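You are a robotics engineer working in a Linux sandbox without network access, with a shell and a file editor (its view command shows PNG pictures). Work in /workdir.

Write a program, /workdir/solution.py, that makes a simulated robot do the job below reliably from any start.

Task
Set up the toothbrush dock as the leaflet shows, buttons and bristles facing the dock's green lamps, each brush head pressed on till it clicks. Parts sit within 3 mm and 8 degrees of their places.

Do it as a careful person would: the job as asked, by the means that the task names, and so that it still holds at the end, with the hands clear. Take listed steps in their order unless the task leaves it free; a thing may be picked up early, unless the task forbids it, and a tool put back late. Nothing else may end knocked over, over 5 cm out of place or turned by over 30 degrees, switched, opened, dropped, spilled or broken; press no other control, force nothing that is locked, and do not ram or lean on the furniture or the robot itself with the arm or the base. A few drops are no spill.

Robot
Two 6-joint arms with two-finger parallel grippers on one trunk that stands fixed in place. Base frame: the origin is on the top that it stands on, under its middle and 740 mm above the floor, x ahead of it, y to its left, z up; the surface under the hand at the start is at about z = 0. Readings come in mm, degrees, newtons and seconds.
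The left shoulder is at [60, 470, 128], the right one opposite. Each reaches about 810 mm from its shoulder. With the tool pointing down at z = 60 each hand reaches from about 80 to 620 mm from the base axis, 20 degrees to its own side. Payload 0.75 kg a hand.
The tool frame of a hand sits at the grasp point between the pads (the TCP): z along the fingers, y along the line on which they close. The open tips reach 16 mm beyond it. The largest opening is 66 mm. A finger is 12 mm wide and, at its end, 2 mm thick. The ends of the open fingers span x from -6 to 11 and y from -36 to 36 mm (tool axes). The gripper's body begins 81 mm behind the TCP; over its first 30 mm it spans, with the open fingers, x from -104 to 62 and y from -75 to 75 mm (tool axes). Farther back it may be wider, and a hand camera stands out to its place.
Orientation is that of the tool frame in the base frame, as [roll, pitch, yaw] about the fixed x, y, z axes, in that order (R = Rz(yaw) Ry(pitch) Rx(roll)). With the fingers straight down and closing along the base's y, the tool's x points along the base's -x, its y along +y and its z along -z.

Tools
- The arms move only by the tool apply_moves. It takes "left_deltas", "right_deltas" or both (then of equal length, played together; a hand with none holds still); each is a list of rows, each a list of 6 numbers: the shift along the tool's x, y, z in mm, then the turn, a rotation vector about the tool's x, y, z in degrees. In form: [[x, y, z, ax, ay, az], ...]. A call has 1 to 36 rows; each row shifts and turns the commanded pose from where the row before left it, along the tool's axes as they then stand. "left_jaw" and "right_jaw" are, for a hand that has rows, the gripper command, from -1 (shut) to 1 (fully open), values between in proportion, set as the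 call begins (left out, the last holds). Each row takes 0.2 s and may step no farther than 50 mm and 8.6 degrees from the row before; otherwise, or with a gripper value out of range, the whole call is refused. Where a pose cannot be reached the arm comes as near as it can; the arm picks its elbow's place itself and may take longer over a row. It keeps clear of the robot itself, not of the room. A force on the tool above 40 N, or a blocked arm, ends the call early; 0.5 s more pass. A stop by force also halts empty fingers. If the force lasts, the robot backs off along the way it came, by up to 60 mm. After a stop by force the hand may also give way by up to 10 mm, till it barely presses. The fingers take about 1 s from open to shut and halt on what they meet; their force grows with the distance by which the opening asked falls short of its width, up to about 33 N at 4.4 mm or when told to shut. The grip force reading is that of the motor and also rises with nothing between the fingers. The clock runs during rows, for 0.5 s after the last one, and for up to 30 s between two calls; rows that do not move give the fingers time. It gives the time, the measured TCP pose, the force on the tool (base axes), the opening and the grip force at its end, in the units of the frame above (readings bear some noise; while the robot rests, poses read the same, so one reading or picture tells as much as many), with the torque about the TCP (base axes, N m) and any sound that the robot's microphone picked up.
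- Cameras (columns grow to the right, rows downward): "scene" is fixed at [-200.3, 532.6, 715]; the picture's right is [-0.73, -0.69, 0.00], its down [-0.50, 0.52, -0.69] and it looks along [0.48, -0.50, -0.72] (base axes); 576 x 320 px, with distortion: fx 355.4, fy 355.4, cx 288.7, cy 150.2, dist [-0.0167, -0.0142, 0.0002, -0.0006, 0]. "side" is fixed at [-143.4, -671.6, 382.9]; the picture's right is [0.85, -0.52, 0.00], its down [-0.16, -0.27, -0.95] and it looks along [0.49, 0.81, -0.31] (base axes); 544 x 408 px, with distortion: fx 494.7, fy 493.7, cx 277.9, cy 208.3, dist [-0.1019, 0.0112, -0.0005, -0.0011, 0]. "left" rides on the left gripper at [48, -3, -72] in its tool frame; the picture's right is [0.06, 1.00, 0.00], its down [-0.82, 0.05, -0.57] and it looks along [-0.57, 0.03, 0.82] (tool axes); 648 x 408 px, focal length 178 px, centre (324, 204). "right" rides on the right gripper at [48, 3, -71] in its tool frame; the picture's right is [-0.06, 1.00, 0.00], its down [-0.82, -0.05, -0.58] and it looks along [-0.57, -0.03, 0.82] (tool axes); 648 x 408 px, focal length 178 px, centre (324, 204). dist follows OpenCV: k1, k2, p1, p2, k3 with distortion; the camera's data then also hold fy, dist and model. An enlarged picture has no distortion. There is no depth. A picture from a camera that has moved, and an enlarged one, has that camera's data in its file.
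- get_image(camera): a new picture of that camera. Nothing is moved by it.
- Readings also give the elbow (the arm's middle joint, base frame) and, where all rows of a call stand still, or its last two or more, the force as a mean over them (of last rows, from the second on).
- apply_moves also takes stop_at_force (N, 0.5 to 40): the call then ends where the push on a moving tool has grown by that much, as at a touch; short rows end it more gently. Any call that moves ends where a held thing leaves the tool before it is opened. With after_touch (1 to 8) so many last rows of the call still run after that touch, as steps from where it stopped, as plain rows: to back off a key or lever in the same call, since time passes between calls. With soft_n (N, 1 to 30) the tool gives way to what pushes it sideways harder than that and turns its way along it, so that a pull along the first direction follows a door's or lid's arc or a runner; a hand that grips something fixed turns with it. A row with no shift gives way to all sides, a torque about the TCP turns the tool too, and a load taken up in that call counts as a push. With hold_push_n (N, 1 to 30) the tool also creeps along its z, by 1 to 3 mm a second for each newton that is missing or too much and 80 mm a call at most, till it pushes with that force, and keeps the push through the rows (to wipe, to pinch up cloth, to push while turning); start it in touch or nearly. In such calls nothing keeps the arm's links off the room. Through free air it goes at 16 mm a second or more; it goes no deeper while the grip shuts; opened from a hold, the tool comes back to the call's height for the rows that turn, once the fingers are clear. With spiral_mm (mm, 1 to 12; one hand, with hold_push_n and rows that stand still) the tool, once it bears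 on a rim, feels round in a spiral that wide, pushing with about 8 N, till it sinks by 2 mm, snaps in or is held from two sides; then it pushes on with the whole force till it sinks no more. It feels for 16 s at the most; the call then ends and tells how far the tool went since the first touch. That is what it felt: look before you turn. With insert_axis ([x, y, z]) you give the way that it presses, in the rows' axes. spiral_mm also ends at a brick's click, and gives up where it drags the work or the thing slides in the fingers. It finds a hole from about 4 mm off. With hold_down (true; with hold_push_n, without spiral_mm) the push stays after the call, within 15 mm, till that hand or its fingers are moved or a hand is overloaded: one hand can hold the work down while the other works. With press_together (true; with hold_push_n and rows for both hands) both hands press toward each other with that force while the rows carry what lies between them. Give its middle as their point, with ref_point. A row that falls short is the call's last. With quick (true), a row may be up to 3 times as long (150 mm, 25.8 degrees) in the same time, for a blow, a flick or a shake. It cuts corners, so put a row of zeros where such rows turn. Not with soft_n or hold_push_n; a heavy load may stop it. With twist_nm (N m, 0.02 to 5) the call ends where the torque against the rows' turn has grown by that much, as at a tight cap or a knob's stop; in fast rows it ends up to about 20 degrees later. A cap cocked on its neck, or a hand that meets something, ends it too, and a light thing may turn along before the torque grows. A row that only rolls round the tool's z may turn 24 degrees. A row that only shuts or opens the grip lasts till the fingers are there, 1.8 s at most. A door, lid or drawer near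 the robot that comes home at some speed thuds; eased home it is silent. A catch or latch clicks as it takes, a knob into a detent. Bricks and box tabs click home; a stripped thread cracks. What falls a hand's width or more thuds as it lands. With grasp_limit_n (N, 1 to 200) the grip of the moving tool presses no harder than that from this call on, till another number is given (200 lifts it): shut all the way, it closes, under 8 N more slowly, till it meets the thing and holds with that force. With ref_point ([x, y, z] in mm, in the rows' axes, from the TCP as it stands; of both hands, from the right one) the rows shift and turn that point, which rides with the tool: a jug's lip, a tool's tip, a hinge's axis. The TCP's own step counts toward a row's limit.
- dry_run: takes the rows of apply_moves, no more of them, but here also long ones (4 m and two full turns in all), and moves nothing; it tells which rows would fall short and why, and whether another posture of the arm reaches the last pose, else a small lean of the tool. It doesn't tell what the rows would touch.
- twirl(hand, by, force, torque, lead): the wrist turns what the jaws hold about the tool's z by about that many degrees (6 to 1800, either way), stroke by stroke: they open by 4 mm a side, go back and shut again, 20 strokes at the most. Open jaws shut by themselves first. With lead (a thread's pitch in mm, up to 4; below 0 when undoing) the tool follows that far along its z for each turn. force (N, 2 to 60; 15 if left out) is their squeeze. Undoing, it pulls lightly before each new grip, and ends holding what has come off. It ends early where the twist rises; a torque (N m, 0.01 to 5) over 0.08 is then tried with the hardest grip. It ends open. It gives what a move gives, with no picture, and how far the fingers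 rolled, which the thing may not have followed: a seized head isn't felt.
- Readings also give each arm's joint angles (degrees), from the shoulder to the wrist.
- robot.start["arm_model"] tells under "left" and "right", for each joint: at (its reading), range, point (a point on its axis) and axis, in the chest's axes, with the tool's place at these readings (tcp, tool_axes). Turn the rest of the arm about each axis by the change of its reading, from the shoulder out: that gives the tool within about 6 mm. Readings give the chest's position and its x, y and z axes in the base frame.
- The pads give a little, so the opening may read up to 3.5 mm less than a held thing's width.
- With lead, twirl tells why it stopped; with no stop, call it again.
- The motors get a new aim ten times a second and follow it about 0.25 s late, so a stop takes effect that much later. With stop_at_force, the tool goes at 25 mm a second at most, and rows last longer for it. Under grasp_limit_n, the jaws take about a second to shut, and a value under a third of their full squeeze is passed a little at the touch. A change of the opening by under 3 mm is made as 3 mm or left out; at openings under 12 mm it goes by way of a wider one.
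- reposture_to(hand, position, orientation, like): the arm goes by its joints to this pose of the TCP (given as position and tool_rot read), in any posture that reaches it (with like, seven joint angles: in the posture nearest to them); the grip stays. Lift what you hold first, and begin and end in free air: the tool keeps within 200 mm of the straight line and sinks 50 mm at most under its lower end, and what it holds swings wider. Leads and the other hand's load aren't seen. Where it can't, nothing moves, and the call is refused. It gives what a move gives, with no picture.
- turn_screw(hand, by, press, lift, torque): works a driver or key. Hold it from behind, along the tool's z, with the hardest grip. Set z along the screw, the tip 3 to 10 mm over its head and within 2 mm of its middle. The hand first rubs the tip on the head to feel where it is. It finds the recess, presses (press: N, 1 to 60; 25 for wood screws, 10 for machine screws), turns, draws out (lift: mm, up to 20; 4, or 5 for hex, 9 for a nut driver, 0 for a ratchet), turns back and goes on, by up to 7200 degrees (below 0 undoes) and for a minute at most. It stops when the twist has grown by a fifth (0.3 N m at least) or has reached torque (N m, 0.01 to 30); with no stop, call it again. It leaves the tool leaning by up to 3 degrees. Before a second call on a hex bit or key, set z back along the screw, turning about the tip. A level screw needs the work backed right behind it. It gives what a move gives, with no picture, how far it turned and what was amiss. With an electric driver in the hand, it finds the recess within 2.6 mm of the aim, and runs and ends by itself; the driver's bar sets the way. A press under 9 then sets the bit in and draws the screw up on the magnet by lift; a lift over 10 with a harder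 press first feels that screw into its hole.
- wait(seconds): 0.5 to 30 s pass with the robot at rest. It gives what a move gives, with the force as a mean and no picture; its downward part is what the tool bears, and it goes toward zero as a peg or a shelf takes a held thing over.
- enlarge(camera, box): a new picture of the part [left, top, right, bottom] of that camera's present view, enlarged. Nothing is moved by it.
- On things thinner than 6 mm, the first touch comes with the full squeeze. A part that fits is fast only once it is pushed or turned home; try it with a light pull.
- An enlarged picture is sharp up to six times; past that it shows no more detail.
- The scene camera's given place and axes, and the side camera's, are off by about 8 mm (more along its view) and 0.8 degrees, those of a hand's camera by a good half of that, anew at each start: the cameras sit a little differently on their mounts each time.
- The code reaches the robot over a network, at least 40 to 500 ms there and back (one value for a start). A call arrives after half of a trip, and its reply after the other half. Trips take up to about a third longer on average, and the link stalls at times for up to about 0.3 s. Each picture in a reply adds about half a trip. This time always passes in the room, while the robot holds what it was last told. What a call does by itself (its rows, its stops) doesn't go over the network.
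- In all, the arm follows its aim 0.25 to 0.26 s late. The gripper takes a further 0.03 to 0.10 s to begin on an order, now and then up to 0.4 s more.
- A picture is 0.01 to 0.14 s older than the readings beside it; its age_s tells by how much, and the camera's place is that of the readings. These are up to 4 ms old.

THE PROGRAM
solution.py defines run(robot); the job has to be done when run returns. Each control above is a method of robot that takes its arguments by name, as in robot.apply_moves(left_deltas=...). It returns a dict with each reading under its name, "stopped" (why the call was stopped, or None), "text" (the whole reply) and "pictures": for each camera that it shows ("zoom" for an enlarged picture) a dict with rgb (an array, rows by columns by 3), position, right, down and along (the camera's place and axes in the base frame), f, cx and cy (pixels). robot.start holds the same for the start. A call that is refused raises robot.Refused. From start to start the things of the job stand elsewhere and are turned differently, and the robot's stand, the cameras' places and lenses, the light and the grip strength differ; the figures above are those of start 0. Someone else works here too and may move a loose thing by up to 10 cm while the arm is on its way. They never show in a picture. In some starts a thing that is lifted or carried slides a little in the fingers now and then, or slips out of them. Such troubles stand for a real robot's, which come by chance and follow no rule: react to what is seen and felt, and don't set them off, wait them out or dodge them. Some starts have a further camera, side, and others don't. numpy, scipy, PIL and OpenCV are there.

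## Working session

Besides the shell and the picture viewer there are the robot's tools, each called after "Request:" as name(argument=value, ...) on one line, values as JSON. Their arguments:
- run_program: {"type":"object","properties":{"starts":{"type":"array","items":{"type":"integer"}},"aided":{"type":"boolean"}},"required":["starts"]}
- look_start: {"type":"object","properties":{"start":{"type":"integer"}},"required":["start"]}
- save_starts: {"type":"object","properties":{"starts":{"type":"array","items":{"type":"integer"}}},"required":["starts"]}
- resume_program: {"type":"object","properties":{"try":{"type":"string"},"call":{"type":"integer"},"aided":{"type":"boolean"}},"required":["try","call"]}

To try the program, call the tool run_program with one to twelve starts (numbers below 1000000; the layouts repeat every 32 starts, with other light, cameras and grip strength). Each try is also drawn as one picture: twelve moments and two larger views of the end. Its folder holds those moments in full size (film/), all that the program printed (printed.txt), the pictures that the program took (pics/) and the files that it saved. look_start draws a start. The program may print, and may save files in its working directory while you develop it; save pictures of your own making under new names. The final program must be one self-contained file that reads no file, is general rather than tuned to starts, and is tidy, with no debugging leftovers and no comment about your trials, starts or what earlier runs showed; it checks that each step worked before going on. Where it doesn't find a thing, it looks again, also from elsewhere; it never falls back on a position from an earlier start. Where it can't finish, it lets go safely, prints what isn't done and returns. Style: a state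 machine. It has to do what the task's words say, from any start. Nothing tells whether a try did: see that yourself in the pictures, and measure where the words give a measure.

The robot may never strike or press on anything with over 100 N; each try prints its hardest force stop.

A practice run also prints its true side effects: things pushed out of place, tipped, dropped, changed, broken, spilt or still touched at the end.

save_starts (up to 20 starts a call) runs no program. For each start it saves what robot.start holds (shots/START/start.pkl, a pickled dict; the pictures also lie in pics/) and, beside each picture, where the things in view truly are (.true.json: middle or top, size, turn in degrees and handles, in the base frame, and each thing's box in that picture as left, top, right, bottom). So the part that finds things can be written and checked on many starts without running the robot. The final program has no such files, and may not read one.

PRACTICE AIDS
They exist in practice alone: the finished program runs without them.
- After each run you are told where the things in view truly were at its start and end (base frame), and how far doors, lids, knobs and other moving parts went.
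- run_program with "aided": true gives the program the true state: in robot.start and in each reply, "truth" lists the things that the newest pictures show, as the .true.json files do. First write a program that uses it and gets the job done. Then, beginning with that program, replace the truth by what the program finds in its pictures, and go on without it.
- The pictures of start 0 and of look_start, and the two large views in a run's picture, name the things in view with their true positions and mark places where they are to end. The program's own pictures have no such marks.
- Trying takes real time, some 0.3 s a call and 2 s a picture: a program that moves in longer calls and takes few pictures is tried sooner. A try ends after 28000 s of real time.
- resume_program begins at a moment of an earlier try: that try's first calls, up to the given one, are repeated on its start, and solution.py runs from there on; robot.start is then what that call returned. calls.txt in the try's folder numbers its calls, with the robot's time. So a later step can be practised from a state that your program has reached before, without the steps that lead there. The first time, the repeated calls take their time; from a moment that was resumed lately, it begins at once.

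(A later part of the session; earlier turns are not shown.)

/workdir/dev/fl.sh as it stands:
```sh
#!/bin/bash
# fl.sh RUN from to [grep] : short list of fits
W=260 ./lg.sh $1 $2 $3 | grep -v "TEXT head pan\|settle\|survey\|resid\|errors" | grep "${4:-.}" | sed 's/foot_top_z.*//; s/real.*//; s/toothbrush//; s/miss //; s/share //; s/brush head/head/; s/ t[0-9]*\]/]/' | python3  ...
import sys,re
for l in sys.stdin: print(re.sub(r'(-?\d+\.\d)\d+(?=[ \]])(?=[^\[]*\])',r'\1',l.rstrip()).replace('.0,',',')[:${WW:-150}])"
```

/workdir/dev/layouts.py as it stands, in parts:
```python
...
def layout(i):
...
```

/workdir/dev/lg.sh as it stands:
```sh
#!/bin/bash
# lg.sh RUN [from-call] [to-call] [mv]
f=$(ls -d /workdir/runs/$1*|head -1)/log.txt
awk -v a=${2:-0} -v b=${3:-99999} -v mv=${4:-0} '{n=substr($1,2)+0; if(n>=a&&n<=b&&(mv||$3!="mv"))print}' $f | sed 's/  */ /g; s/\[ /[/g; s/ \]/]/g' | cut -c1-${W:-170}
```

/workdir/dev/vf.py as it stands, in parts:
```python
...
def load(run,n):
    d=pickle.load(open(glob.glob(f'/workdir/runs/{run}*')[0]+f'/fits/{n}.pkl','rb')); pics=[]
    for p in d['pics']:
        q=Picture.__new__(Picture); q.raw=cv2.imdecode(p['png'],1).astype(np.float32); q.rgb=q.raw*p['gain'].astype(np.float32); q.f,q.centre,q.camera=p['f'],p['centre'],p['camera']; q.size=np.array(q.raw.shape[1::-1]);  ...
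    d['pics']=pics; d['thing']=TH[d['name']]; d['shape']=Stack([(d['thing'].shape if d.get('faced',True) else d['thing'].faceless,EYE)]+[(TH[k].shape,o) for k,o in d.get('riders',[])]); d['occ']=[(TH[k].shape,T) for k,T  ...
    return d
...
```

View /tmp/a.png

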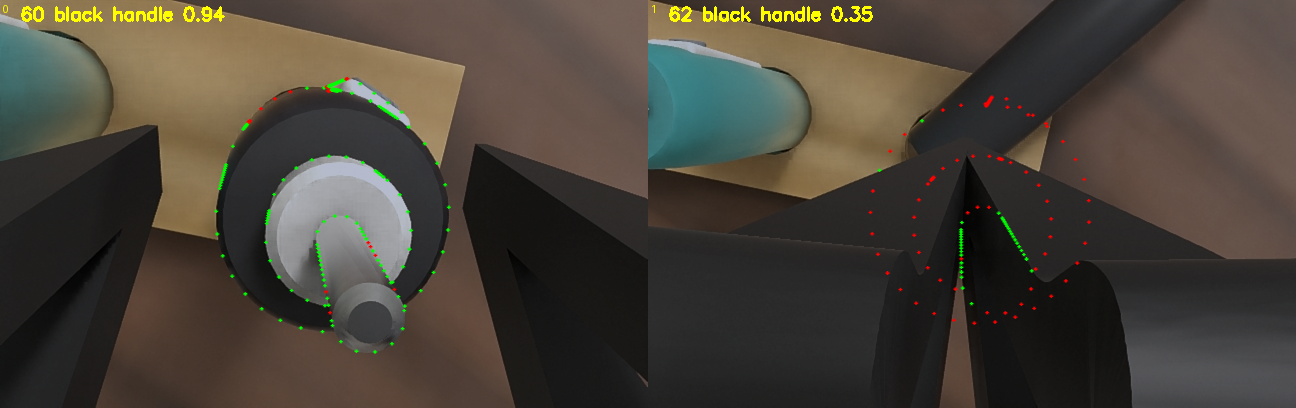

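```bash
cd /workdir/dev; WW=150 ./fl.sh 041_start71 486 600 | grep -v "lower\|press\|panel\|peek" | head -90
```

```text
[487] fit 192 head 2 l 0.98 n 59 0.47 sur 1.5 f 1071 moved [1.9 0.0 0.9 0.4 -0.3 -0.8] true [333, -138, 50.0] -86 tilt=0
[490] fit 193 head 2 l 0.94 n 73 0.37 sur 1.0 f 821 moved [-0.2 -0.9 0.3 0.2 -0.1 -0.5] true [333, -138, 50.0] -86 tilt=0
[490] grasp off [-0.8 -0.4 0.9 0.2 0.0 -0.4]
[491] grip 14.2 15.0
[493] fit 194 head 2 l 0.67 n 42 0.45 sur 0.6 f 748 moved [-0.3 -0.0 0.0 -0.2 0.4 -0.2] true [335, -139, 109.0] -86 tilt=1
[493] fit 195 head 2 l 0.72 n 47 0.41 sur 3.9 f 748 moved [-1.4 -1.8 0.0 -1.6 1.3 -0.4] true [335, -139, 109.0] -86 tilt=1
[493] STATE CARRY head 2
[495] STATE ALIGN head 2
[497] fit 196 head 2 l 0.50 n 37 0.51 sur 2.4 f 747 moved [-0.6 0.2 -1.4 0.8 2.0 -0.2] true [324, 89, 276.0] 11 tilt=1
[497] fit 197 head 2 l 0.97 n 72 0.39 sur 1.1 f 747 moved [-0.5 0.2 -0.0 0.0 1.7 -34.0] true [324, 89, 276.0] 11 tilt=1
[497] STATE CARRY head 2
[497] INTERRUPTED the part can't be placed as it is held
[497] STATE RECOVER head 2
[498] STATE PUT_ASIDE head 2
[498] STATE CARRY head 2
[499] STATE SET_DOWN head 2
[500] fit 198 head 2 l 0.85 n 62 0.38 sur 0.3 f 615 moved [0.0 -0.1 -0.1 -0.1 -0.1 0.0] true [242, 33, 97.0] 120 tilt=1
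[500] fit 199 head 2 l 0.84 n 61 0.39 sur 0.2 f 615 moved [0.1 -0.2 -0.0 -0.1 -0.1 0.] true [242, 33, 97.0] 120 tilt=1
[504] STATE RELEASE head 2
[507] STATE CHECK head 2
[508] fit 200 head 2 l 1.00 n 71 0.36 sur 1.3 f 1071 moved [0.2 -0.8 0.6 0.1 0.5 0.4] true [242, 34, 38.0] 120 tilt=0
[508] STATE CHOOSE head 2
[508] PLAN head 2 left cost 1.3 lean 1 q [-68. 30. 85. -1. 62. -6.] spot None
[508] STATE PICK head 2
[510] fit 201 head 2 l 1.00 n 122 0.32 sur 1.0 f 1071 moved [-0.2 -0.5 0.0 0.1 0.5 0.7] true [242, 34, 38.0] 120 tilt=0
[515] fit 202 head 2 l 0.99 n 123 0.35 sur 1.3 f 434 moved [0.1 0.2 -0.5 0.1 0.6 -0.0] true [242, 34, 38.0] 120 tilt=0
[515] grasp off [-0.2 0.4 -2.4 0.2 0.0 -0.0]
[517] fit 203 head 2 l 0.99 n 120 0.32 sur 1.4 f 429 moved [0.2 -0.1 -0.8 0.1 0.6 -0.0] true [242, 34, 38.0] 120 tilt=0
[517] grasp off [-0.3 -0.7 -1.5 0.0 -0.0 -0.0]
[518] grip 14.2 15.0
[520] fit 204 head 2 l 0.95 n 86 0.47 sur 0.4 f 407 moved [-0.4 -0.0 0.0 -0.0 0.1 -0.1] true [242, 36, 96.0] 120 tilt=0
[520] fit 205 head 2 l 0.93 n 85 0.50 sur 0.1 f 407 moved [-0.4 -0.0 0.0 -0.0 0.1 -0.2] true [242, 36, 96.0] 120 tilt=0
[520] STATE CARRY head 2
[521] STATE ALIGN head 2
[522] fit 206 head 2 l 0.96 n 87 0.48 sur 0.2 f 407 moved [-0.0 -0.0 -0.0 -0.0 -0. 0.1] true [343, 107, 275.0] 44 tilt=0
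[522] fit 207 head 2 l 0.95 n 86 0.48 sur 0.1 f 407 moved [-0.0 -0.0 -0.0 -0.0 -0.0 0.3] true [343, 107, 275.0] 44 tilt=0
[523] fit 208 pink handle l 0.83 n 170 0.67 sur 0.9 f 862 moved [0.3 -0.4 -0.2 -0.4 0.2 0.] true [342, 108, 116.0] 43 tilt=0
[527] fit 209 head 2 l 0.95 n 86 0.51 sur 0.1 f 407 moved [-0. -0. 0.0 -0.0 0.0 0.0] true [342, 106, 245.0] 44 tilt=0
[527] fit 210 head 2 l 0.92 n 84 0.48 sur 0.0 f 407 moved [-0.0 0. -0.0 -0.0 -0.0 -0.1] true [342, 106, 245.0] 44 tilt=0
[528] fit 211 pink handle l 0.85 n 130 0.49 sur 1.0 f 744 moved [0.1 -0.0 -0.3 -0.5 0.1 0.] true [342, 108, 116.0] 43 tilt=0
[528] align 0 [-0.5 0.0 -0.5 0.1 0.0 -0.0]
[528] STATE INSERT head 2
[530] STATE PRESS head 2
[535] fit 212 head 2 l 0.93 n 85 0.45 sur 0.1 f 407 moved [-0.0 -0.0 -0.0 -0.0 0.0 0.1] true [342, 108, 233.0] 43 tilt=1
[535] fit 213 head 2 l 0.93 n 87 0.44 sur 0.0 f 407 moved [-0.0 -0.0 -0.0 0. -0.0 0.2] true [342, 108, 233.0] 43 tilt=1
[542] fit 214 head 2 l 0.93 n 86 0.44 sur 0.1 f 407 moved [0.0 0.0 -0.0 -0.0 -0.0 0.1] true [343, 106, 223.0] 43 tilt=0
[542] fit 215 head 2 l 0.93 n 85 0.45 sur 0.0 f 407 moved [0.1 0.0 -0. 0.0 -0.0 0.1] true [343, 106, 223.0] 43 tilt=0
[545] TEXT heard: snap
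[545] STATE RELEASE head 2
[548] STATE CHECK head 2
[549] fit 216 head 2 l 0.99 n 103 0.29 sur 0.5 f 1071 moved [0.3 -0.4 0.0 0.3 -0.2 -0.5] true [343, 106, 215.0] 43 tilt=0
[550] fit 217 pink handle l 0.88 n 106 0.46 sur 0.9 f 984 moved [0.4 0.0 -0.1 -0.5 0.0 0.] true [342, 108, 116.0] 44 tilt=0
[550] judge head 2 [0.2 -0.3 -0.1 0.3 -0.1 -0.6] True 0.0
[550] STATE CHOOSE head 2
[550] PLAN head 3 left cost 3.4 lean 10 q [-63. 52. 43. -4. 73. -166.] spot None
[550] STATE PICK head 3
[552] fit 218 head 3 l 0.95 n 96 0.37 sur 2.6 f 1071 moved [6.1 2.4 1.4 0.2 -0.2 0.1] true [330, -84, 50.0] -86 tilt=0
[552] INTERRUPTED the way is out of reach
[552] STATE RECOVER head 3
[552] STATE CHOOSE head 3
[552] PLAN head 3 left cost 5.1 lean 20 q [-60. 47. 54. -14. 60. -139.] spot None
[552] STATE PICK head 3
[554] fit 219 head 3 l 0.99 n 71 0.31 sur 1.8 f 1071 moved [-3.7 -1.5 0.7 0.3 -0.2 -0.2] true [330, -84, 50.0] -86 tilt=0
[559] fit 220 head 3 l 0.82 n 84 0.31 sur 0.9 f 673 moved [-0.1 -0.6 -0.0 0.2 -0.3 -0.0] true [330, -84, 50.0] -86 tilt=0
[559] fit 221 head 3 l 0.81 n 82 0.25 sur 0.7 f 673 moved [-0.1 -0.6 0.0 0.2 -0.3 -0.0] true [330, -84, 50.0] -86 tilt=0
[559] grasp off [1.1 -0.8 -0.9 0.1 -0. -0.0]
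[560] grip 13.9 15.0
[562] fit 222 head 3 l 0.68 n 63 0.34 sur 0.7 f 593 moved [-0.3 -0.1 0.0 -0.3 0.0 -0.0] true [331, -83, 110.0] -86 tilt=0
[562] fit 223 head 3 l 0.67 n 63 0.67 sur 1.9 f 593 moved [0.1 0.4 -2.1 1.0 -0.6 -8.3] true [331, -83, 110.0] -86 tilt=0
[562] STATE CARRY head 3
[564] STATE ALIGN head 3
[565] fit 224 head 3 l 0.88 n 84 0.33 sur 0.2 f 588 moved [0.0 -0.0 -0. -0.0 -0.0 0.2] true [431, 190, 275.0] 44 tilt=1
[565] fit 225 head 3 l 0.88 n 84 0.33 sur 0.0 f 588 moved [0.0 -0.0 0. -0.0 -0.0 0.2] true [431, 190, 275.0] 44 tilt=1
[566] fit 226 teal handle l 0.79 n 69 0.32 sur 0.7 f 1033 moved [-0.3 -0.3 -0.3 -0.1 0.2 -0.] true [429, 191, 116.0] 45 tilt=0
[571] fit 227 head 3 l 0.96 n 90 0.33 sur 0.2 f 587 moved [0.0 0.0 0.0 -0.0 -0.0 0.2] true [432, 191, 246.0] 44 tilt=1
[571] fit 228 head 3 l 0.94 n 88 0.33 sur 0.1 f 587 moved [0.0 0.0 0.0 -0. -0.0 0.2] true [432, 191, 246.0] 44 tilt=1
[572] fit 229 teal handle l 0.83 n 68 0.28 sur 0.6 f 875 moved [-0.1 0.1 -0.2 -0.1 0.2 -0.] true [429, 191, 116.0] 45 tilt=0
[572] align 0 [1.1 -0.2 0.5 -0.1 0.2 0.2]
[575] fit 230 head 3 l 0.94 n 88 0.40 sur 0.0 f 586 moved [0.0 -0.0 0.0 -0.0 -0.0 -0.] true [431, 190, 246.0] 44 tilt=0
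[575] fit 231 head 3 l 0.93 n 87 0.40 sur 0.0 f 586 moved [0.0 0.0 -0. 0.0 -0.0 0.0] true [431, 190, 246.0] 44 tilt=0
[575] align 1 [0.9 -0.1 -0.0 0.0 -0.0 -0.2]
[578] fit 232 head 3 l 0.90 n 85 0.38 sur 0.2 f 586 moved [-0.1 -0.0 0. -0.0 0.0 0.0] true [431, 190, 246.0] 44 tilt=1
[578] fit 233 head 3 l 0.89 n 85 0.38 sur 0.1 f 586 moved [-0.1 -0.0 -0. -0.0 0.0 0.1] true [431, 190, 246.0] 44 tilt=1
[579] fit 234 teal handle l 0.81 n 73 0.33 sur 0.7 f 872 moved [0.0 -0.1 -0.4 -0.1 0.2 0.] true [429, 191, 116.0] 45 tilt=0
[579] align 2 [-0.0 0.1 0.6 -0. 0.4 -0.0]
[579] STATE INSERT head 3
[581] INTERRUPTED the part does not go on
[581] STATE RECOVER head 3
[582] STATE CARRY head 3
[583] STATE ALIGN head 3
```

```bash
cd /workdir/dev; W=200 ./lg.sh 041_start72 80 100 1 | cut -c1-200 | grep -v survey | grep -v "resid\|errors" | head -40
```

```text
[80 t163] fit 20 brush head 2 r share 1.00 n 72 miss 0.33 sur 0.9 f 645 moved [-1.13 -4.1 1.29 0.35 0.05 0.17] true [304.0, -174.0, 50.0] -82 tilt=0 foot_top_z=[12.0, 88.0]
[81 t166] mv r 8 [345. -115. 156.] err [0.05 -0.11 -0.06 -0.03 -0.31 -0.17] cmd [-0.05 -0.2 -0.64 0.1 -0.08 -0.29] q [53. 18. 81. -5. 78. 1.] F [-2. -2. -1.] w 65.7 
[82 t166] fit 21 brush head 3 r share 0.89 n 92 miss 0.30 sur 1.1 f 806 moved [-0.49 -3.86 1.3 0.61 -0.11 -0.03] true [296.0, -119.0, 50.0] -82 tilt=0 foot_top_z=[12.0, 88.0]
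[82 t166] STATE CHOOSE real 95 cpu 19
[82 t166] PLAN drip tray left cost 24.8 lean 20 q [-57. -10. 149. 15. 56. 33.] spot None
[82 t166] STATE PICK drip tray real 96 cpu 20
[83 t171] mv r 14 [248. -467. 301.] err [-0.78 0.07 0.16 -0.08 -0.6 -0.84] cmd [-0.88 -0.45 0.34 0.1 -0.36 -0.72] q [0. -30. 105. 0. 106. 5.] F [2. 0. 1.] w 65.7 
[84 t175] mv l 17 [184. 364. 78.] err [-0.54 -0.18 0.15 -0.25 -0.07 -0.2] cmd [-0.64 -0.07 0.37 0.04 -0.27 -0.08] q [-57. -20. 143. 13. 71. 38.] F [-0. -2. 2.] w 65.6 
[85 t175] fit 22 drip tray l share 1.00 n 261 miss 0.23 sur 0.4 f 301 moved [-0.62 -1.15 0.07 -0.03 0.09 -0.19] true [198.0, 412.0, 8.0] 75 tilt=0 foot_top_z=[0.0, 16.0]
[86 t177] mv l 5 [182. 362. 40.] err [0.24 1.6 1.2 0.46 -3.18 -0.82] cmd [0.14 1.7 1.45 0.73 -3.37 -0.94] q [-58. -14. 147. 14. 62. 34.] F [-0. -0. 2.] w 65.6 left hand out of reach, approached as far
[86 t177] TEXT left hand out of reach, approached as far as the arm can: row 4 (row 4: the arm would meet the robot's body; short by 10.0 mm and 0.0 degrees)
[86 t177] INTERRUPTED a pose was out of reach
[86 t177] STATE RECOVER drip tray real 99 cpu 20
[87 t179] mv l 9 [182. 365. 129.] err [-0.38 0.42 -0.6 -0.15 -0.02 0.01] cmd [-0.38 -0.13 -1.16 -0.21 0.27 0.13] q [-58. -26. 137. 13. 83. 40.] F [0. -0. -2.] w 65.6 
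[87 t179] STATE CHOOSE drip tray real 99 cpu 20
[87 t179] PLAN drip tray left cost 27.8 lean 28 q [-62. -6. 147. 19. 61. -154.] spot None
[87 t179] STATE PICK drip tray real 100 cpu 21
[88 t186] mv l 27 [184. 365. 82.] err [0.35 0.11 -0.03 -0.14 0.31 -0.38] cmd [0.25 0.21 0.2 0.18 0.14 -0.5] q [-62. -16. 142. 17. 76. -148.] F [0. 0. 2.] w 65.6 
[89 t186] fit 23 drip tray l share 0.99 n 312 miss 0.37 sur 0.4 f 350 moved [-0.35 -0.67 0.1 -0.03 0.14 0.07] true [198.0, 412.0, 8.0] 75 tilt=0 foot_top_z=[0.0, 16.0]
[90 t188] mv l 5 [184. 365. 33.] err [0.27 -0.04 0.23 0.03 -0.21 0.19] cmd [0.37 0.05 0.49 0.32 -0.38 0.07] q [-62. -8. 146. 18. 64. -153.] F [1. -0. 2.] w 65.6 
[91 t190] mv l 4 [185. 364. 22.] err [0.21 -0.41 0.41 0.01 0.01 0.12] cmd [0.27 -0.35 0.81 0.31 -0.28 0.12] q [-62. -5. 146. 19. 61. -154.] F [0. 0. 1.] w 65.6 
[91 t190] settle [0.58 -2.42 -0.25 -0.03 -0.05 -0.1] [0.21 -0.41 0.41 0.01 0.01 0.12]
[92 t191] mv l 5 [184. 367. 31.] err [-0.04 2. 0.39 0.3 -2.08 -1.01] cmd [0.17 1.77 1.07 0.62 -2.37 -0.93] q [-62. -8. 146. 19. 64. -153.] F [-0. -0. 0.] w 65.6 left hand out of reach, approached as f
[92 t191] TEXT left hand out of reach, approached as far as the arm can: row 3 (row 3: the arm would meet the robot's body; short by 5.0 mm and 1.0 degrees)
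[92 t191] INTERRUPTED a pose was out of reach
[92 t191] STATE RECOVER drip tray real 103 cpu 21
[93 t193] mv l 9 [184. 369. 121.] err [-0.23 0.35 -0.21 0.14 -0.06 -0.01] cmd [-0.23 -0.24 -0.76 0.11 0.25 0.11] q [-61. -21. 137. 16. 85. -145.] F [0. -1. -2.] w 65.6 
[93 t193] STATE CHOOSE drip tray real 104 cpu 21
[93 t193] PLAN drip tray left cost 27.7 lean 0 q [-47. -18. 153. -2. 45. 55.] spot None
[93 t193] STATE PICK drip tray real 105 cpu 22
[94 t200] mv l 28 [178. 340. 79.] err [0.31 0.02 -0.27 -0.06 0.82 0.22] cmd [0.41 -0.47 -0.07 -0.26 0.58 0.34] q [-47. -29. 146. -2. 61. 54.] F [0. -1. 0.] w 65.6 
[95 t200] fit 24 drip tray l share 1.00 n 169 miss 0.30 sur 0.4 f 387 moved [0.27 0.93 -0.13 -0.09 -0.03 -0.04] true [198.0, 412.0, 8.0] 75 tilt=0 foot_top_z=[0.0, 16.0]
[96 t202] mv l 5 [178. 341. 29.] err [0.1 -0.38 0.16 -0.16 0.34 -0.24] cmd [0.01 -0.26 0.39 0.01 0.1 -0.36] q [-47. -20. 152. -2. 47. 55.] F [-0. -1. 1.] w 65.6 
[97 t204] mv l 4 [177. 343. 22.] err [-0.31 0.62 0.21 -0.13 -0.86 -0.22] cmd [-0.15 0.51 0.55 -0.05 -0.89 -0.48] q [-47. -19. 153. -2. 45. 54.] F [1. 0. 1.] w 65.6 
[97 t204] settle [0.75 1.06 2.69 0.08 -0.06 0.] [-0.31 0.62 0.21 -0.13 -0.86 -0.22]
[98 t205] mv l 5 [176. 342. 21.] err [-0.19 0.54 -0.04 0.22 -0.34 -0.35] cmd [-0.24 0.86 0.44 0.21 -0.98 -0.76] q [-47. -19. 153. -2. 45. 55.] F [-0. -1. 2.] w 65.6 
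[98 t205] settle [-0.31 0.37 1.47 -0.22 0.01 -0.01] [-0.19 0.54 -0.04 0.22 -0.34 -0.35]
[99 t205] fit 25 drip tray l share 0.96 n 126 miss 0.44 sur 0.3 f 178 moved [-0.28 0.13 -0.08 -0.03 -0.07 -0.09] true [198.0, 412.0, 8.0] 75 tilt=0 foot_top_z=[0.0, 16.0]
[99 t205] grasp off [0.57 -0.17 -1.46 -0.11 -0.25 -0.08]
[100 t208] mv l 5 [176. 342. 20.] err [-0.28 0.49 -0.11 0.23 -0.22 -0.45] cmd [-0.33 0.81 0.38 0.21 -0.86 -0.86] q [-47. -19. 153. -2. 45. 55.] F [1. -1. 6.] w 55.1 
```

```bash
cd /workdir/dev; cat m1_kin.py | sed -n 60,190p; cat layouts.py; python3 -c "
from layouts import *
for i in (3,17): print(i, layout(i))
" | cut -c1-1500
```

```text
def shifted(T, d):
    return pose(T[..., :3, 3] + d, T[..., :3, :3])


def turned_about(T, point, R):
    return pose(point, R) @ pose(-np.asarray(point, float)) @ T


def step_of(v):
    """Pose of a shift (mm) and a rotation vector (degrees)."""
    return pose(v[:3], rot(v[3:6]))


def six(T):
    return np.concatenate([T[..., :3, 3], Rotation.from_matrix(T[..., :3, :3]).as_rotvec(degrees=True)], -1)


def yaw_of(T):
    return np.degrees(np.arctan2(T[1, 0] - T[0, 1], T[0, 0] + T[1, 1]))


def lean_of(T):
    return np.degrees(np.arccos(np.clip(T[2, 2], -1, 1)))


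def lies(T):
    return lean_of(T) > 40


def swing(a, b):
    """Shortest rotation that takes direction a to direction b."""
    axis = np.cross(unit(a), unit(b))
    return rot(unit(axis) * np.degrees(np.arctan2(np.linalg.norm(axis), unit(a) @ unit(b))))


def tool_down(heading, tilt=0.0):
    """Fingers down, camera side towards `heading`; a positive tilt swings the fingers to the camera side."""
    return spin(2, heading) @ spin(0, 180.0) @ spin(1, tilt)


def adjoint(T):
    """Carries a small step given in the axes of T into the axes of the frame that T is given in."""
    R, (x, y, z) = T[:3, :3], T[:3, 3]
    A = np.zeros((6, 6))
    A[:3, :3] = A[3:, 3:] = R
    A[:3, 3:] = np.radians(np.array([[0, -z, y], [z, 0, -x], [-y, x, 0]]) @ R)
    return A


def spread_of(*sigmas):
    return np.diag(np.square(np.array(sigmas, float)))


def moved_spread(T, cov):
    A = adjoint(T)
    return A @ cov @ A.T


def mesh(*axes):
    """All combinations of the values on each axis, one flat array an axis."""
    return [a.ravel() for a in np.meshgrid(*[np.asarray(a, float) for a in axes], indexing="ij")]


# ---------------------------------------------------------------- arm kinematics

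SHOULDER = {"left": np.array([60.0, 470.0, 128.0]), "right": np.array([60.0, -470.0, 128.0])}
UPPER_ARM, ELBOW_OFFSET, FOREARM, HAND = 300.0, 59.55, 300.0, 199.7
Q_LOW = np.array([-76.0, -70.0, 14.0, -120.0, 14.0, -172.0])
Q_HIGH = np.array([76.0, 68.0, 160.0, 120.0, 124.0, 172.0])


def chain(side, q):
    """Tool pose, a point on each joint's axis, and the axes, for joint angles in degrees."""
    q = np.asarray(q, float)
    R, p = np.broadcast_to(np.eye(3), q.shape[:-1] + (3, 3)), np.broadcast_to(SHOULDER[side], q.shape[:-1] + (3,))
    points, axes = [], []
    links = ((0, 0, 0), (ELBOW_OFFSET, 0, UPPER_ARM), (0, 0, FOREARM), (0, 0, 0), (0, 0, 0), (0, 0, HAND))
    for joint, (axis, link) in enumerate(zip((2, 1, 1, 2, 1, 2), links)):
        points.append(p)
        axes.append(R[..., axis])
        R = R @ spin(axis, q[..., joint])
        p = p + R @ np.array(link, float)
    return pose(p, R), np.stack(points, -2), np.stack(axes, -2)


def fk(side, q):
    return chain(side, q)[0]


def jacobian(side, q, point):
    """Shift (mm) and turn (degrees) of a point that rides on the tool, in base axes, per degree of each joint."""
    _, points, axes = chain(side, q)
    return np.vstack([np.radians(np.cross(axes, point - points)).T, axes.T])


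def ik(side, T):
    """Joint angles with the elbow up and the wrist bent down; beyond the arm's length, the elbow comes out past its limit."""
    w = T[..., :3, 3] - HAND * T[..., :3, 2] - SHOULDER[side]
    upper = np.hypot(UPPER_ARM, ELBOW_OFFSET)
    span = np.clip(np.linalg.norm(w, axis=-1), 30, upper + FOREARM - 1e-6)
    slope = np.arctan2(np.hypot(w[..., 0], w[..., 1]), w[..., 2])
    first = slope - np.arccos((upper ** 2 + span ** 2 - FOREARM ** 2) / (2 * upper * span))
    second = slope + np.arccos((FOREARM ** 2 + span ** 2 - upper ** 2) / (2 * FOREARM * span))
    turn, lift = np.arctan2(w[..., 1], w[..., 0]), first - np.arctan2(ELBOW_OFFSET, UPPER_ARM)
    M = spin(1, -np.degrees(second)) @ spin(2, -np.degrees(turn)) @ T[..., :3, :3]
    return np.degrees(np.stack([turn, lift, second - lift, np.arctan2(M[..., 1, 2], M[..., 0, 2]),
                                np.arccos(np.clip(M[..., 2, 2], -1, 1)), np.arctan2(M[..., 2, 1], -M[..., 2, 0])], -1))


def joint_room(q):
    """Degrees left to the nearest working limit of a joint, or till the wrist is too near the turret's axis."""
    lift, fore = np.radians(q[..., 1]), np.radians(q[..., 1] + q[..., 2])
    out = UPPER_ARM * np.sin(lift) + ELBOW_OFFSET * np.cos(lift) + FOREARM * np.sin(fore)
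    return np.minimum(np.minimum(q - Q_LOW, Q_HIGH - q).min(-1), (out - 100) / 8)


def weight_torques(side, q):
    """Rough torque (N m) of the arm's own weight about each joint."""
    T, points, axes = chain(side, q)
    torque = np.zeros(np.shape(q))
    for mass, centre, joints in ((0.8, points[..., 1:3, :].mean(-2), 2), (0.7, points[..., 2:4, :].mean(-2), 3),
                                 (0.9, T[..., :3, 3] - 115 * T[..., :3, 2], 6)):
        lever = centre[..., None, :] - points[..., :joints, :]
        torque[..., :joints] += (np.cross(lever, -0.00981 * mass * UP) * axes[..., :joints, :]).sum(-1)
    return torque


import json,glob,pickle,numpy as np
def layout(i):
    th={}
    for f in glob.glob(f'/workdir/shots/{i}/pics/*.true.json'):
        for t in json.load(open(f))['things']:
            th[(t['name'],tuple(t['centre']))]=t
    out={'heads':[]}
    for (n,c),t in sorted(th.items()):
        n=n.replace('toothbrush ','').replace(' name ring','').replace(' handle','').replace('drip ','')
        v=np.array([c[0],c[1],t['yaw']])
        if n=='brush head': out['heads'].append(v)
        else: out[n]=v
    return out
if __name__=='__main__':
    SL=np.array([60,470]);SR=np.array([60,-470])
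    def d(p): return f"{np.hypot(*(p[:2]-SL)):.0f}/{np.hypot(*(p[:2]-SR)):.0f}"
    for i in range(32):
        L=layout(i); D=L['dock']; a=np.radians(D[2]); ax=np.array([np.cos(a),np.sin(a)])
        posts=[D[:2]+ax*k*56 for k in (-1,0,1)]
        print(i,'posts',*[d(p) for p in posts],'| tray',d(L['tray']),'| hnd',d(L['pink']),d(L['black']),'| ring',*[d(L[k]) for k in ('yellow','green','orange')],'| head',*[d(h) for h in L['heads'][::2]])
3 {'heads': [array([ 193., -246.,  -90.]), array([ 193., -191.,  -90.]), array([ 193., -136.,  -90.])], 'black': array([ 254.,  400., -133.]), 'tray': array([  11.,  271., -168.]), 'green': array([-80.,  76., 158.]), 'handle block': array([ 231.,  339., -111.]), 'orange': array([   1., -159.,  128.]), 'peg board': array([ 195., -191.,  -90.]), 'pink': array([208., 278., -97.]), 'teal': array([ 231.,  339., -103.]), 'dock': array([181.,  71.,  14.]), 'yellow': array([-144.,  -42.,   60.])}
17 {'heads': [array([ 242., -243.,  -97.]), array([ 249., -188.,  -97.]), array([ 255., -134.,  -97.])], 'black': array([225., 390., -77.]), 'tray': array([-102.,  254., -151.]), 'green': array([  69., -271.,  -16.]), 'handle block': array([262., 337., -55.]), 'leaflet': array([472.,  92., -91.]), 'orange': array([ 185.,  -43., -167.]), 'peg board': array([ 250., -188.,  -97.]), 'pink': array([299., 283., -41.]), 'teal': array([262., 337., -47.]), 'dock': array([ 110.,  126., -178.]), 'yellow': array([ -37., -207.,  -47.])}
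```

```bash
cd /workdir/dev; cat m6_space.py
```

```text
from m5_arm import *  # BUILD-DROP
from scipy.sparse.csgraph import dijkstra  # BUILD-TOP
# ---------------------------------------------------------------- free space and ways through it

FINGER_LEVELS = (2.0, 10.0, 20.0, 32.0, 46.0, 62.0, 80.0)   # mm from the tips
TIP_BALLS = 12
HAND_BALLS = np.array([(x, y, -97, 17) for x in (-10, 10) for y in (-59, -35, -12, 12, 35, 59)] + [(-36, y, -98, 18) for y in (-14, 14)]
                      + [(52, 0, -81, 20), (-58, 0, -108, 23), (-78, 0, -123, 29), (-45, 0, -132, 20), (0, 0, -135, 34), (0, 0, -172, 36), (0, 0, -205, 40)], float)
JOINT_COST = np.array([1.0, 1.0, 0.8, 0.4, 0.4, 0.3])
FAR = 60.0


def hand_balls(opening):
    """Balls that fill the hand, in the tool's frame; those of the fingertips come first."""
    balls = []
    for up in FINGER_LEVELS:
        radius = min(0.9 + 0.175 * up, 12.5)
        for x in np.linspace(-1.4 - 0.36 * min(up, 66) + radius, 8.6 + 0.2 * min(up, 66) - radius, 3):
            balls += [(x, s * (opening / 2 + 0.1 * up + radius), 16 - up, radius) for s in (-1, 1)]
    return np.vstack([balls, HAND_BALLS])


def link_points(arm, q):
    """Shoulder, elbow and wrist."""
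    return carry(arm.base, chain(arm.side, arm.bent(q))[1][..., 1:4, :])


def arm_rods(arm):
    """Rods that fill an arm: foot, turret, upper arm, forearm and hand."""
    shoulder, elbow, wrist = link_points(arm, arm.goal)
    foot, hand = shoulder * (1, 1, 0), carry(arm.tool_at(arm.goal), (0, 0, -50))
    return [(foot, foot + 45 * UP, 112), (foot, shoulder, 65), (shoulder, elbow, 55), (elbow, wrist, 50), (wrist, hand, 95)]


def wall_behind(leaflet, T):
    """A box for the wall, which may begin right behind the leaflet."""
    return pose((carry(T, leaflet.shape.corners)[:, 0].max() + 500, 0, 0)), np.array([500, 2000, 2000])


class Space:
    """The room that one arm has among the things, the wall and the other arm."""

    def __init__(self, arm, other, placed, floor=0.0):
        self.arm, self.floor = arm, floor
        placed = [(piece, T @ offset) for thing, T in placed for piece, offset in thing.pieces]
        self.boxes = [(inv(T @ place), half) for thing, T in placed for place, half in thing.boxes]
        self.boxes += [(inv(place), half) for place, half in (wall_behind(thing, T) for thing, T in placed if thing.kind == "leaflet")]
        self.rods = [(*carry(T, [a, b]), r) for thing, T in placed for a, b, r in thing.rods]
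        self.rods += [(a, b, r + 20) for a, b, r in arm_rods(other)] if other else []
        self.own_base = arm_rods(arm)[:2]

    def gaps(self, q, opening, load=np.zeros((0, 4)), tips_may_touch=False):
        """For each set of joint angles, the gap to the table and to each obstacle."""
        balls = np.vstack([hand_balls(opening), load])
        shoulder, elbow, wrist = np.moveaxis(link_points(self.arm, q), -2, 0)
        links = [elbow + k * (wrist - elbow) for k in (0, 0.2, 0.4, 0.6, 0.8)] + [shoulder + k * (elbow - shoulder) for k in (0.5, 0.75)]
        points = np.concatenate([carry(self.arm.tool_at(q), balls[:, :3]), np.stack(links, 1)], 1)
        radii = np.concatenate([balls[:, 3], (52, 45, 40, 40, 40, 45, 48)])
        heights = (points[..., 2] - radii)[:, TIP_BALLS if tips_may_touch else 0:-2]
        gaps = [heights.min(1) - self.floor] + [self._to_rod(points[:, :-7], radii[:-7], *rod) for rod in self.own_base]
        return np.minimum(np.column_stack(gaps + self._to_obstacles(points, radii)), FAR)

    def room_for(self, points, radii):
        """The least gap between each set of balls and the obstacles."""
        return np.min(self._to_obstacles(points, radii), 0)

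    def _to_obstacles(self, points, radii):
        gaps = []
        low, high = points.min((0, 1)) - FAR - 50, points.max((0, 1)) + FAR + 50
        for back, half in self.boxes:
            local = np.abs(carry(back, points)) - half
            gaps.append((np.sqrt(np.square(np.maximum(local, 0)).sum(-1)) - radii).min(1))
        for a, b, r in self.rods:
            near = (np.minimum(a, b) - r < high).all() and (np.maximum(a, b) + r > low).all()
            gaps.append(self._to_rod(points, radii, a, b, r) if near else np.full(len(points), FAR))
        return gaps

    @staticmethod
    def _to_rod(points, radii, a, b, r):
        d = points - a
        along = d @ (b - a)
        share = np.clip(along / ((b - a) @ (b - a)), 0, 1)
        square = np.einsum("ijk,ijk->ij", d, d) - 2 * share * along + share ** 2 * ((b - a) @ (b - a))
        return (np.sqrt(np.maximum(square, 0)) - r - radii).min(1)

    def route(self, start, end, opening, load=np.zeros((0, 4))):
        """A list of joint angles that leads from start to end, as wide of everything as it can, or None."""
        nodes = np.vstack([start, end, self._by_ways(start, end)])
        room = self.gaps(nodes, opening, load)
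        for margin in (30.0, 18.0, 10.0):
            keep = room.min(1) >= margin
            keep[:2] = True
            path = self._search(nodes[keep], room[:2], margin, opening, load)
            if path is not None:
                return path
        return None

    def _by_ways(self, start, end):
        shares, rises, outwards = mesh((0, 0.2, 0.5, 0.8, 1), (25, 70, 130, 200), (-130, -60, 0, 70))
        tools = self.arm.tool_at(start + shares[:, None] * (end - start))
        radial = unit((tools[:, :3, 3] - SHOULDER[self.arm.side]) * (1, 1, 0))
        regular = self.arm.joints_for(shifted(tools, rises[:, None] * UP + outwards[:, None] * radial))
        dice = np.random.default_rng(0)
        mixed = start + dice.random((90, 6)) * (end - start) + dice.normal(size=(90, 6)) * (10, 14, 18, 6, 12, 20) - (0, 12, 8, 0, 0, 0)
        nodes = np.vstack([regular, mixed])
        nodes = nodes[joint_room(nodes) > 0.5]
        leans = self.arm.tool_at(np.vstack([start, end, nodes]))[:, 2, 2]
        return nodes[leans[2:] < max(leans[0], leans[1], -0.85) + 0.05]

    def _search(self, nodes, end_room, margin, opening, load):
        cost = np.linalg.norm((nodes[:, None] - nodes[None]) * JOINT_COST, axis=2) + 6.0
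        checked = set()
        for _ in range(70):
            total, before = dijkstra(cost, indices=0, return_predecessors=True)
            if not np.isfinite(total[1]):
                return None
            order = [1]
            while order[0] != 0:
                order.insert(0, before[order[0]])
            for a, b in zip(order, order[1:]):
                if (a, b) not in checked:
                    sweep = np.abs(nodes[b] - nodes[a]) @ (8, 8, 7, 4, 5, 2)
                    shares = np.linspace(0, 1, 3 + int(sweep / 22))
                    needed = margin
                    for node, gone in ((a, shares), (b, 1 - shares)):
                        if node < 2:
                            needed = np.minimum(needed, end_room[node] - 2.5 + 0.06 * sweep * gone[:, None])
                    if (self.gaps(nodes[a] + shares[:, None] * (nodes[b] - nodes[a]), opening, load) < needed).any():
                        cost[a, b] = cost[b, a] = 0
                        break
                    checked.add((a, b))
            else:
                return list(nodes[order[1:]])
        return None


def posture_cost(q):
    """Dislike of joint limits and of a stretched arm; infinite out of reach."""
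    room = joint_room(q)
    cost = 3 * ramp(room, 7, 0) ** 2 + 3 * ramp(q[..., 2], 45, 14) ** 2
    return np.where(room > 0.6, cost, np.inf)


# ---------------------------------------------------------------- grasps

PAD = np.array([3.6, 0.0, 12.0])   # middle of the pads' ends, in the tool's frame
LENS = np.array([48.0, 0.0, -72.0])
TILTS = (0, -10, 10, -20, 20, -28, 28, -35, 35, -41, 41, -47, 47, -52)


class Grasps:
    """Ways to hold a thing: tool poses in its frame, the widths held, the openings to come with, and their drawbacks."""

    def __init__(self, R, points, width, opening, cost):
        self.tools = pose(points - R @ PAD, R)
        self.width, self.opening, self.cost = (np.broadcast_to(v, len(R)).astype(float) for v in (width, opening, cost))

    def __add__(self, other):
        for name in ("tools", "width", "opening", "cost"):
            setattr(self, name, np.concatenate([getattr(self, name), getattr(other, name)]))
        return self


def pads_above(clear, tilt):
    """Height of the pads when the lowest corner of the fingertips is just clear of a level."""
    return clear + (16 - PAD[2]) * np.cos(np.radians(tilt)) + 5 * np.abs(np.sin(np.radians(tilt)))


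def grasps_of(thing, T):
    """All grasps worth trying on a thing that lies or stands like this."""
    if thing.kind == "tray":
        return tray_grasps()
    if lies(T):
        return lying_grasps(thing, T)
    heading, tilt = mesh(np.arange(-180, 180, 10), TILTS)
    R, off_front = tool_down(heading, tilt), np.abs(wrap(heading + 90))
    if thing.kind == "ring":
        pads = np.outer(pads_above(1.8, tilt), UP)
        return Grasps(R, pads, 23.0, 40.0, 0.0) + Grasps(R, pads, 23.0, 28.0, 12.0)
    if thing.kind == "head":
        pads = np.outer(pads_above(14.0, tilt), UP)
        along_bristles = np.abs(unit(pads + R @ (LENS - PAD) - CUP_MIDDLE)[:, 1])   # seen that way, the head doesn't show its turn
        return Grasps(R, pads, 15.0, 36.0, 0.6 * along_bristles + 14 * ramp(along_bristles, 0.55, 0.9))
    over_button = np.abs(off_front - 90) < 49
    return Grasps(R, np.outer(pads_above(106.0, tilt), UP), 26.5, 44.0, np.where(over_button, np.inf, 3.0 * (off_front > 90) + np.abs(np.sin(np.radians(off_front)))))


def lying_grasps(thing, T):
    """Grasps from above on a round part that has fallen over: slanting ones to stand it up, steep ones to move it."""
    turn, tilt, roll = mesh((0, 180), (37, 42, 47, 52, 60, 70, 80, 90, 100, 115, 130), (0, -11, 11, -22, 22))
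    height, width = {"handle": (np.where(tilt < 65, 120.0, 75.0), 26.5), "head": (0 * tilt + 20.0, 14.5), "ring": (pads_above(1.8, tilt), 23.0)}[thing.kind]
    R = tool_down(np.degrees(np.arctan2(-T[2, 1], -T[2, 0])) + turn + roll, np.where(turn == 0, tilt, -tilt))
    opening = width + np.where(roll == 0, 18.0, 10.0)
    depth = np.minimum(0.06 * width, width / 2 - 4.5 - opening / 2 * np.abs(np.sin(np.radians(roll))))   # of the pads, past the axis
    return Grasps(R, np.outer(height, UP) + depth[:, None] * R[:, :, 2] * (1, 1, 0), width, opening, (roll / 7) ** 2)


def laid_flat(thing, down):
    """The pose in which a round thing lies on the table, its middle over the origin, on the side that a direction in its frame points to."""
    R = spin(0, -90.0) @ spin(2, np.degrees(np.arctan2(down[0], down[1])))
    return pose(thing.size[0] / 2 * UP - R @ thing.middle, R)


def tray_grasps():
    x, heading, tilt = mesh((0, -20, 20, -45, 45, -70, 70), (0, 180), TILTS)
    grasps = Grasps(tool_down(heading, tilt), np.column_stack([x, 0 * x, pads_above(3.5, tilt)]), 56.0, FULL_OPENING, (x / 22) ** 2)
    x, y, heading, tilt = mesh((0, -35, 35, -70, 70), (-26.8, 26.8), (0, 180), TILTS)
    grasps += Grasps(tool_down(heading, tilt), np.column_stack([x, y, pads_above(4.5, tilt)]), 2.5, 20.0, 25 + (x / 22) ** 2)
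    x, heading, tilt = mesh((-84.8, 84.8), (-90, 90), TILTS)
    return grasps + Grasps(tool_down(heading, tilt), np.column_stack([x, 0 * x, pads_above(4.5, tilt)]), 2.5, 20.0, 45.0)


# ---------------------------------------------------------------- choosing arm, grasp and, where needed, a place to put a part down on the way

RISE_OVER = {"tray": 60.0, "handle": 88.0, "ring": 60.0, "head": 88.0}   # lift that clears a part, or takes it clear of its seat
RELAY_COST = 9.0


def likenesses_of(thing):
    """The turns about its axis that leave a thing as it was."""
    return pose(R=spin(2, np.arange(0.0, 360.0, {"ring": 10, "tray": 180}.get(thing.kind, 360))))


def lean_cost(tools):
    return (np.degrees(np.arccos(np.clip(-tools[..., 2, 2], -1, 1))) / 15) ** 2


def reach_cost(arm, tools, rise):
    return posture_cost(arm.joints_for(tools)) + 0.3 * posture_cost(arm.joints_for(shifted(tools, rise * UP))) + lean_cost(tools)


def hand_cost(space, tools, openings, rise):
    """Cost of having the open hand at each of these poses; infinite where it doesn't fit or reach."""
    cost = reach_cost(space.arm, tools, rise)
    for opening in np.unique(openings):
        rows = np.flatnonzero((openings == opening) & np.isfinite(cost))
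        if len(rows):
            gaps = space.gaps(space.arm.joints_for(tools[rows]), opening, tips_may_touch=True)
            cost[rows] += np.where(gaps.min(1) < 1.5, np.inf, (6 * ramp(gaps, 18, 0) ** 3).sum(1))
    return cost


class Plan:
    """One move of a part by one arm: to its seat, or else to a spot on the table."""

    def __init__(self, cost, arm, grasps, k, spot=None):
        self.cost, self.arm, self.spot = cost, arm, spot
        self.tool, self.width, self.opening = grasps.tools[k], grasps.width[k], grasps.opening[k]


class Planner:
    def __init__(self, arms, others, part, seat):
        self.arms, self.others, self.part, self.seat = arms, others, part, seat
        self.rise = RISE_OVER[part.kind]

    def space(self, arm, T):
        return Space(arm, None, self.others + [(self.part, T)])

    def costs_at(self, arm, T, grasps, rows=slice(None)):
        return hand_cost(self.space(arm, T), T @ grasps.tools[rows], grasps.opening[rows], self.rise)

    def seat_costs(self, arm, grasps):
        """For each grasp, the cost at the seat, with the part turned in the best of the ways that look alike."""
        if self.seat is None:
            return grasps.cost
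        cost = self.costs_at(arm, self.seat, grasps) + grasps.cost
        keys = [list(zip(map(np.ndarray.tobytes, (turn @ grasps.tools).round(3) + 0.0), grasps.opening)) for turn in likenesses_of(self.part)]
        known = dict(zip(keys[0], cost))
        return np.min([[known.get(key, np.inf) for key in twins] for twins in keys], 0)

    def best(self, barred=(), aside=False):
        """The cheapest plan, or None, to the seat or else just aside; barred lists (arm, tool pose in the part's frame) that did not work."""
        grasps, picks, plans = grasps_of(self.part, self.part.T), {}, []
        for arm in self.arms:
            picks[arm] = self.costs_at(arm, self.part.T, grasps) + 0.3 * grasps.cost
            for tool in [tool for who, tool in barred if who is arm]:
                picks[arm] += 20.0 * (np.abs(grasps.tools - tool)[:, :3, :3].max((1, 2)) < 0.3)
            if np.isfinite(picks[arm]).any():
                total = picks[arm] + (np.inf if aside else self.seat_costs(arm, grasps))
                plans.append(Plan(total.min(), arm, grasps, total.argmin()))
        least = min(cost.min() for cost in picks.values())
        if plans and min(plan.cost for plan in plans) > least + RELAY_COST:
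            standing = grasps_of(self.part, EYE)
            seats = {arm: self.seat_costs(arm, standing) for arm in self.arms}
            plans += self.relays(grasps, picks, EYE, standing, seats)
            if lies(self.part.T) and self.part.kind != "ring":
                then = min(cost.min() for cost in seats.values()) + RELAY_COST + lean_cost(grasps.tools)
                plans += self.relays(grasps, picks, laid_flat(self.part, -self.part.T[2, :3]), grasps, dict.fromkeys(self.arms, then))
        return min((plan for plan in plans if np.isfinite(plan.cost)), key=lambda plan: plan.cost, default=None)

    def free_spots(self, rest):
        """Poses on the table where the part, in this way of resting, is clear of everything, and how crowded they are."""
        x, y, yaw = mesh(np.arange(100, 470, 35), np.arange(-385, 390, 35), np.arange(0, 360, 360 if self.part.kind == "ring" else 30))
        spots = pose(np.column_stack([x, y, 0 * x]), spin(2, yaw)) @ rest
        room = Space(self.arms[0], None, self.others).room_for(carry(spots, self.part.balls[:, :3]), self.part.balls[:, 3])
        return spots[room > 18], 3 * ramp(room[room > 18], FAR, 18) ** 2

    def spot_for(self, arm, opening):
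        """The best spot for the part as the arm now holds it, upright if that can be done, or None."""
        spot = self._spot_for(arm, opening, EYE)
        if spot is None and self.part.kind != "tray":
            spot = self._spot_for(arm, opening, laid_flat(self.part, arm.in_hand[2, :3]))
        return spot

    def _spot_for(self, arm, opening, rest):
        spots, crowding = self.free_spots(rest)
        tools = spots @ inv(arm.in_hand)
        hope = reach_cost(arm, tools, self.rise) + crowding + np.linalg.norm(spots[:, :3, 3] - self.part.T[:3, 3], axis=1) / 100
        rows = np.argsort(hope)[:25]
        cost = [hope[k] + hand_cost(self.space(arm, spots[k]), tools[k, None], np.array([opening]), self.rise)[0] for k in rows]
        return spots[rows[np.argmin(cost)]] if np.isfinite(cost).any() else None

    def relays(self, grasps, picks, rest, later, later_costs):
        """Plans that put the part down on the way, given each arm's costs of taking it now and of going on with the later grasps."""
        spots, crowding = self.free_spots(rest)
        legs = [[self._leg(arm, held, costs[arm], spots) for arm in self.arms] for held, costs in ((grasps, picks), (later, later_costs))]
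        hope = crowding + sum(np.min([leg[-1] for leg in pair], 0) for pair in legs)
        plans, tried = [], []
        for s in np.argsort(hope):
            if not np.isfinite(hope[s]) or len(tried) > 40 or any(plan.cost < hope[s] + RELAY_COST + 1.5 for plan in plans):
                break
            if sum(np.array_equal(spots[s, :3, 3], place) for place in tried) >= 3:
                continue
            tried.append(spots[s, :3, 3])
            first, second = ([(cost + self.costs_at(arm, spots[s], held, rows), arm, rows) for arm, held, rows, cost, _ in pair if len(rows)] for pair in legs)
            total, arm, rows = min(first, key=lambda leg: leg[0].min())
            plans.append(Plan(total.min() + min(leg[0].min() for leg in second) + crowding[s] + RELAY_COST, arm, grasps, rows[total.argmin()], spots[s]))
        return plans

    def _leg(self, arm, grasps, cost, spots):
        """The most promising grasps for one leg of a relay, and the least that the leg may cost at each spot."""
        rows = np.argsort(cost)[:min(48, np.isfinite(cost).sum())]
        rows = rows[::1 + len(rows) // 25]
        hope = (reach_cost(arm, spots[:, None] @ grasps.tools[rows], self.rise) + cost[rows]).min(1) if len(rows) else np.full(len(spots), np.inf)
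        return arm, grasps, rows, cost[rows], hope
```

```bash
cd /workdir; ls runs | head -30 | tr '\n' ' '; python3 - <<'E'
import pickle,numpy as np
s=pickle.load(open('/workdir/shots/3/start.pkl','rb'))
m=s['arm_model']['left']
for j in (m['joints'] if isinstance(m,dict) and 'joints' in m else m): print(j)
E
grep -l "dry_run" runs/*/calls.txt | tr '\n' ' '
```

```text
003_start0 004_start19 004_start25 004_start27 004_start30 004_start4 004_start40 004_start57 004_start8 005_start0 006_start0 007_start15 007_start19 007_start6 008_start0 009_start0 010_start0 011_start0 012_start3 013_start0 014_start0 015_start0 016_start0 017_start0 018_start0 019_start0 020_start0 021_start0 021_start4 021_start5 at
range
point
axis
slides
tcp
tool_axes
runs/005_start0/calls.txt runs/010_start0/calls.txt runs/011_start0/calls.txt runs/012_start3/calls.txt runs/014_start0/calls.txt 
```

```bash
cd /workdir; python3 - <<'E'
import pickle,numpy as np
s=pickle.load(open('/workdir/shots/3/start.pkl','rb'))
m=s['arm_model']['left']
for k,v in m.items(): print(k,v)
E
for r in 005_start0 010_start0 011_start0 012_start3 014_start0; do echo == $r; wc -l runs/$r/printed.txt; done; cut -c1-260 runs/012_start3/printed.txt | head -40
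```

```text
at [11.49, -13.79, 0.0, 82.65, 0.17, 111.76, 11.48]
range [[-175.0, 175.0], [-104.0, 70.0], [0.0, 0.0], [2.0, 178.0], [-175.0, 175.0], [-105.0, 126.0], [-175.0, 175.0]]
point [[60.0, 470.0, -48.0], [60.0, 470.0, 0.0], [60.0, 470.0, 0.0], [46.6, 472.7, 305.6], [229.4, 435.6, 377.7], [320.8, 417.0, 413.8], [319.6, 416.9, 309.1]]
axis [[0.0, 0.0, -1.0], [0.1992, 0.98, 0.0], [0.0, 0.0, 0.0], [0.1992, 0.98, 0.0], [-0.914, 0.1858, -0.3608], [0.2002, 0.9798, -0.0027], [0.0111, 0.0005, 0.9999]]
slides [False, False, False, False, False, False, False]
tcp [318.6, 416.9, 214.1]
tool_axes [[-0.9999, 0.0004, 0.0103], [0.0004, 1.0, -0.0005], [-0.0103, -0.0005, -0.9999]]
== 005_start0
0 runs/005_start0/printed.txt
== 010_start0
0 runs/010_start0/printed.txt
== 011_start0
0 runs/011_start0/printed.txt
== 012_start3
0 runs/012_start3/printed.txt
== 014_start0
1 runs/014_start0/printed.txt
```

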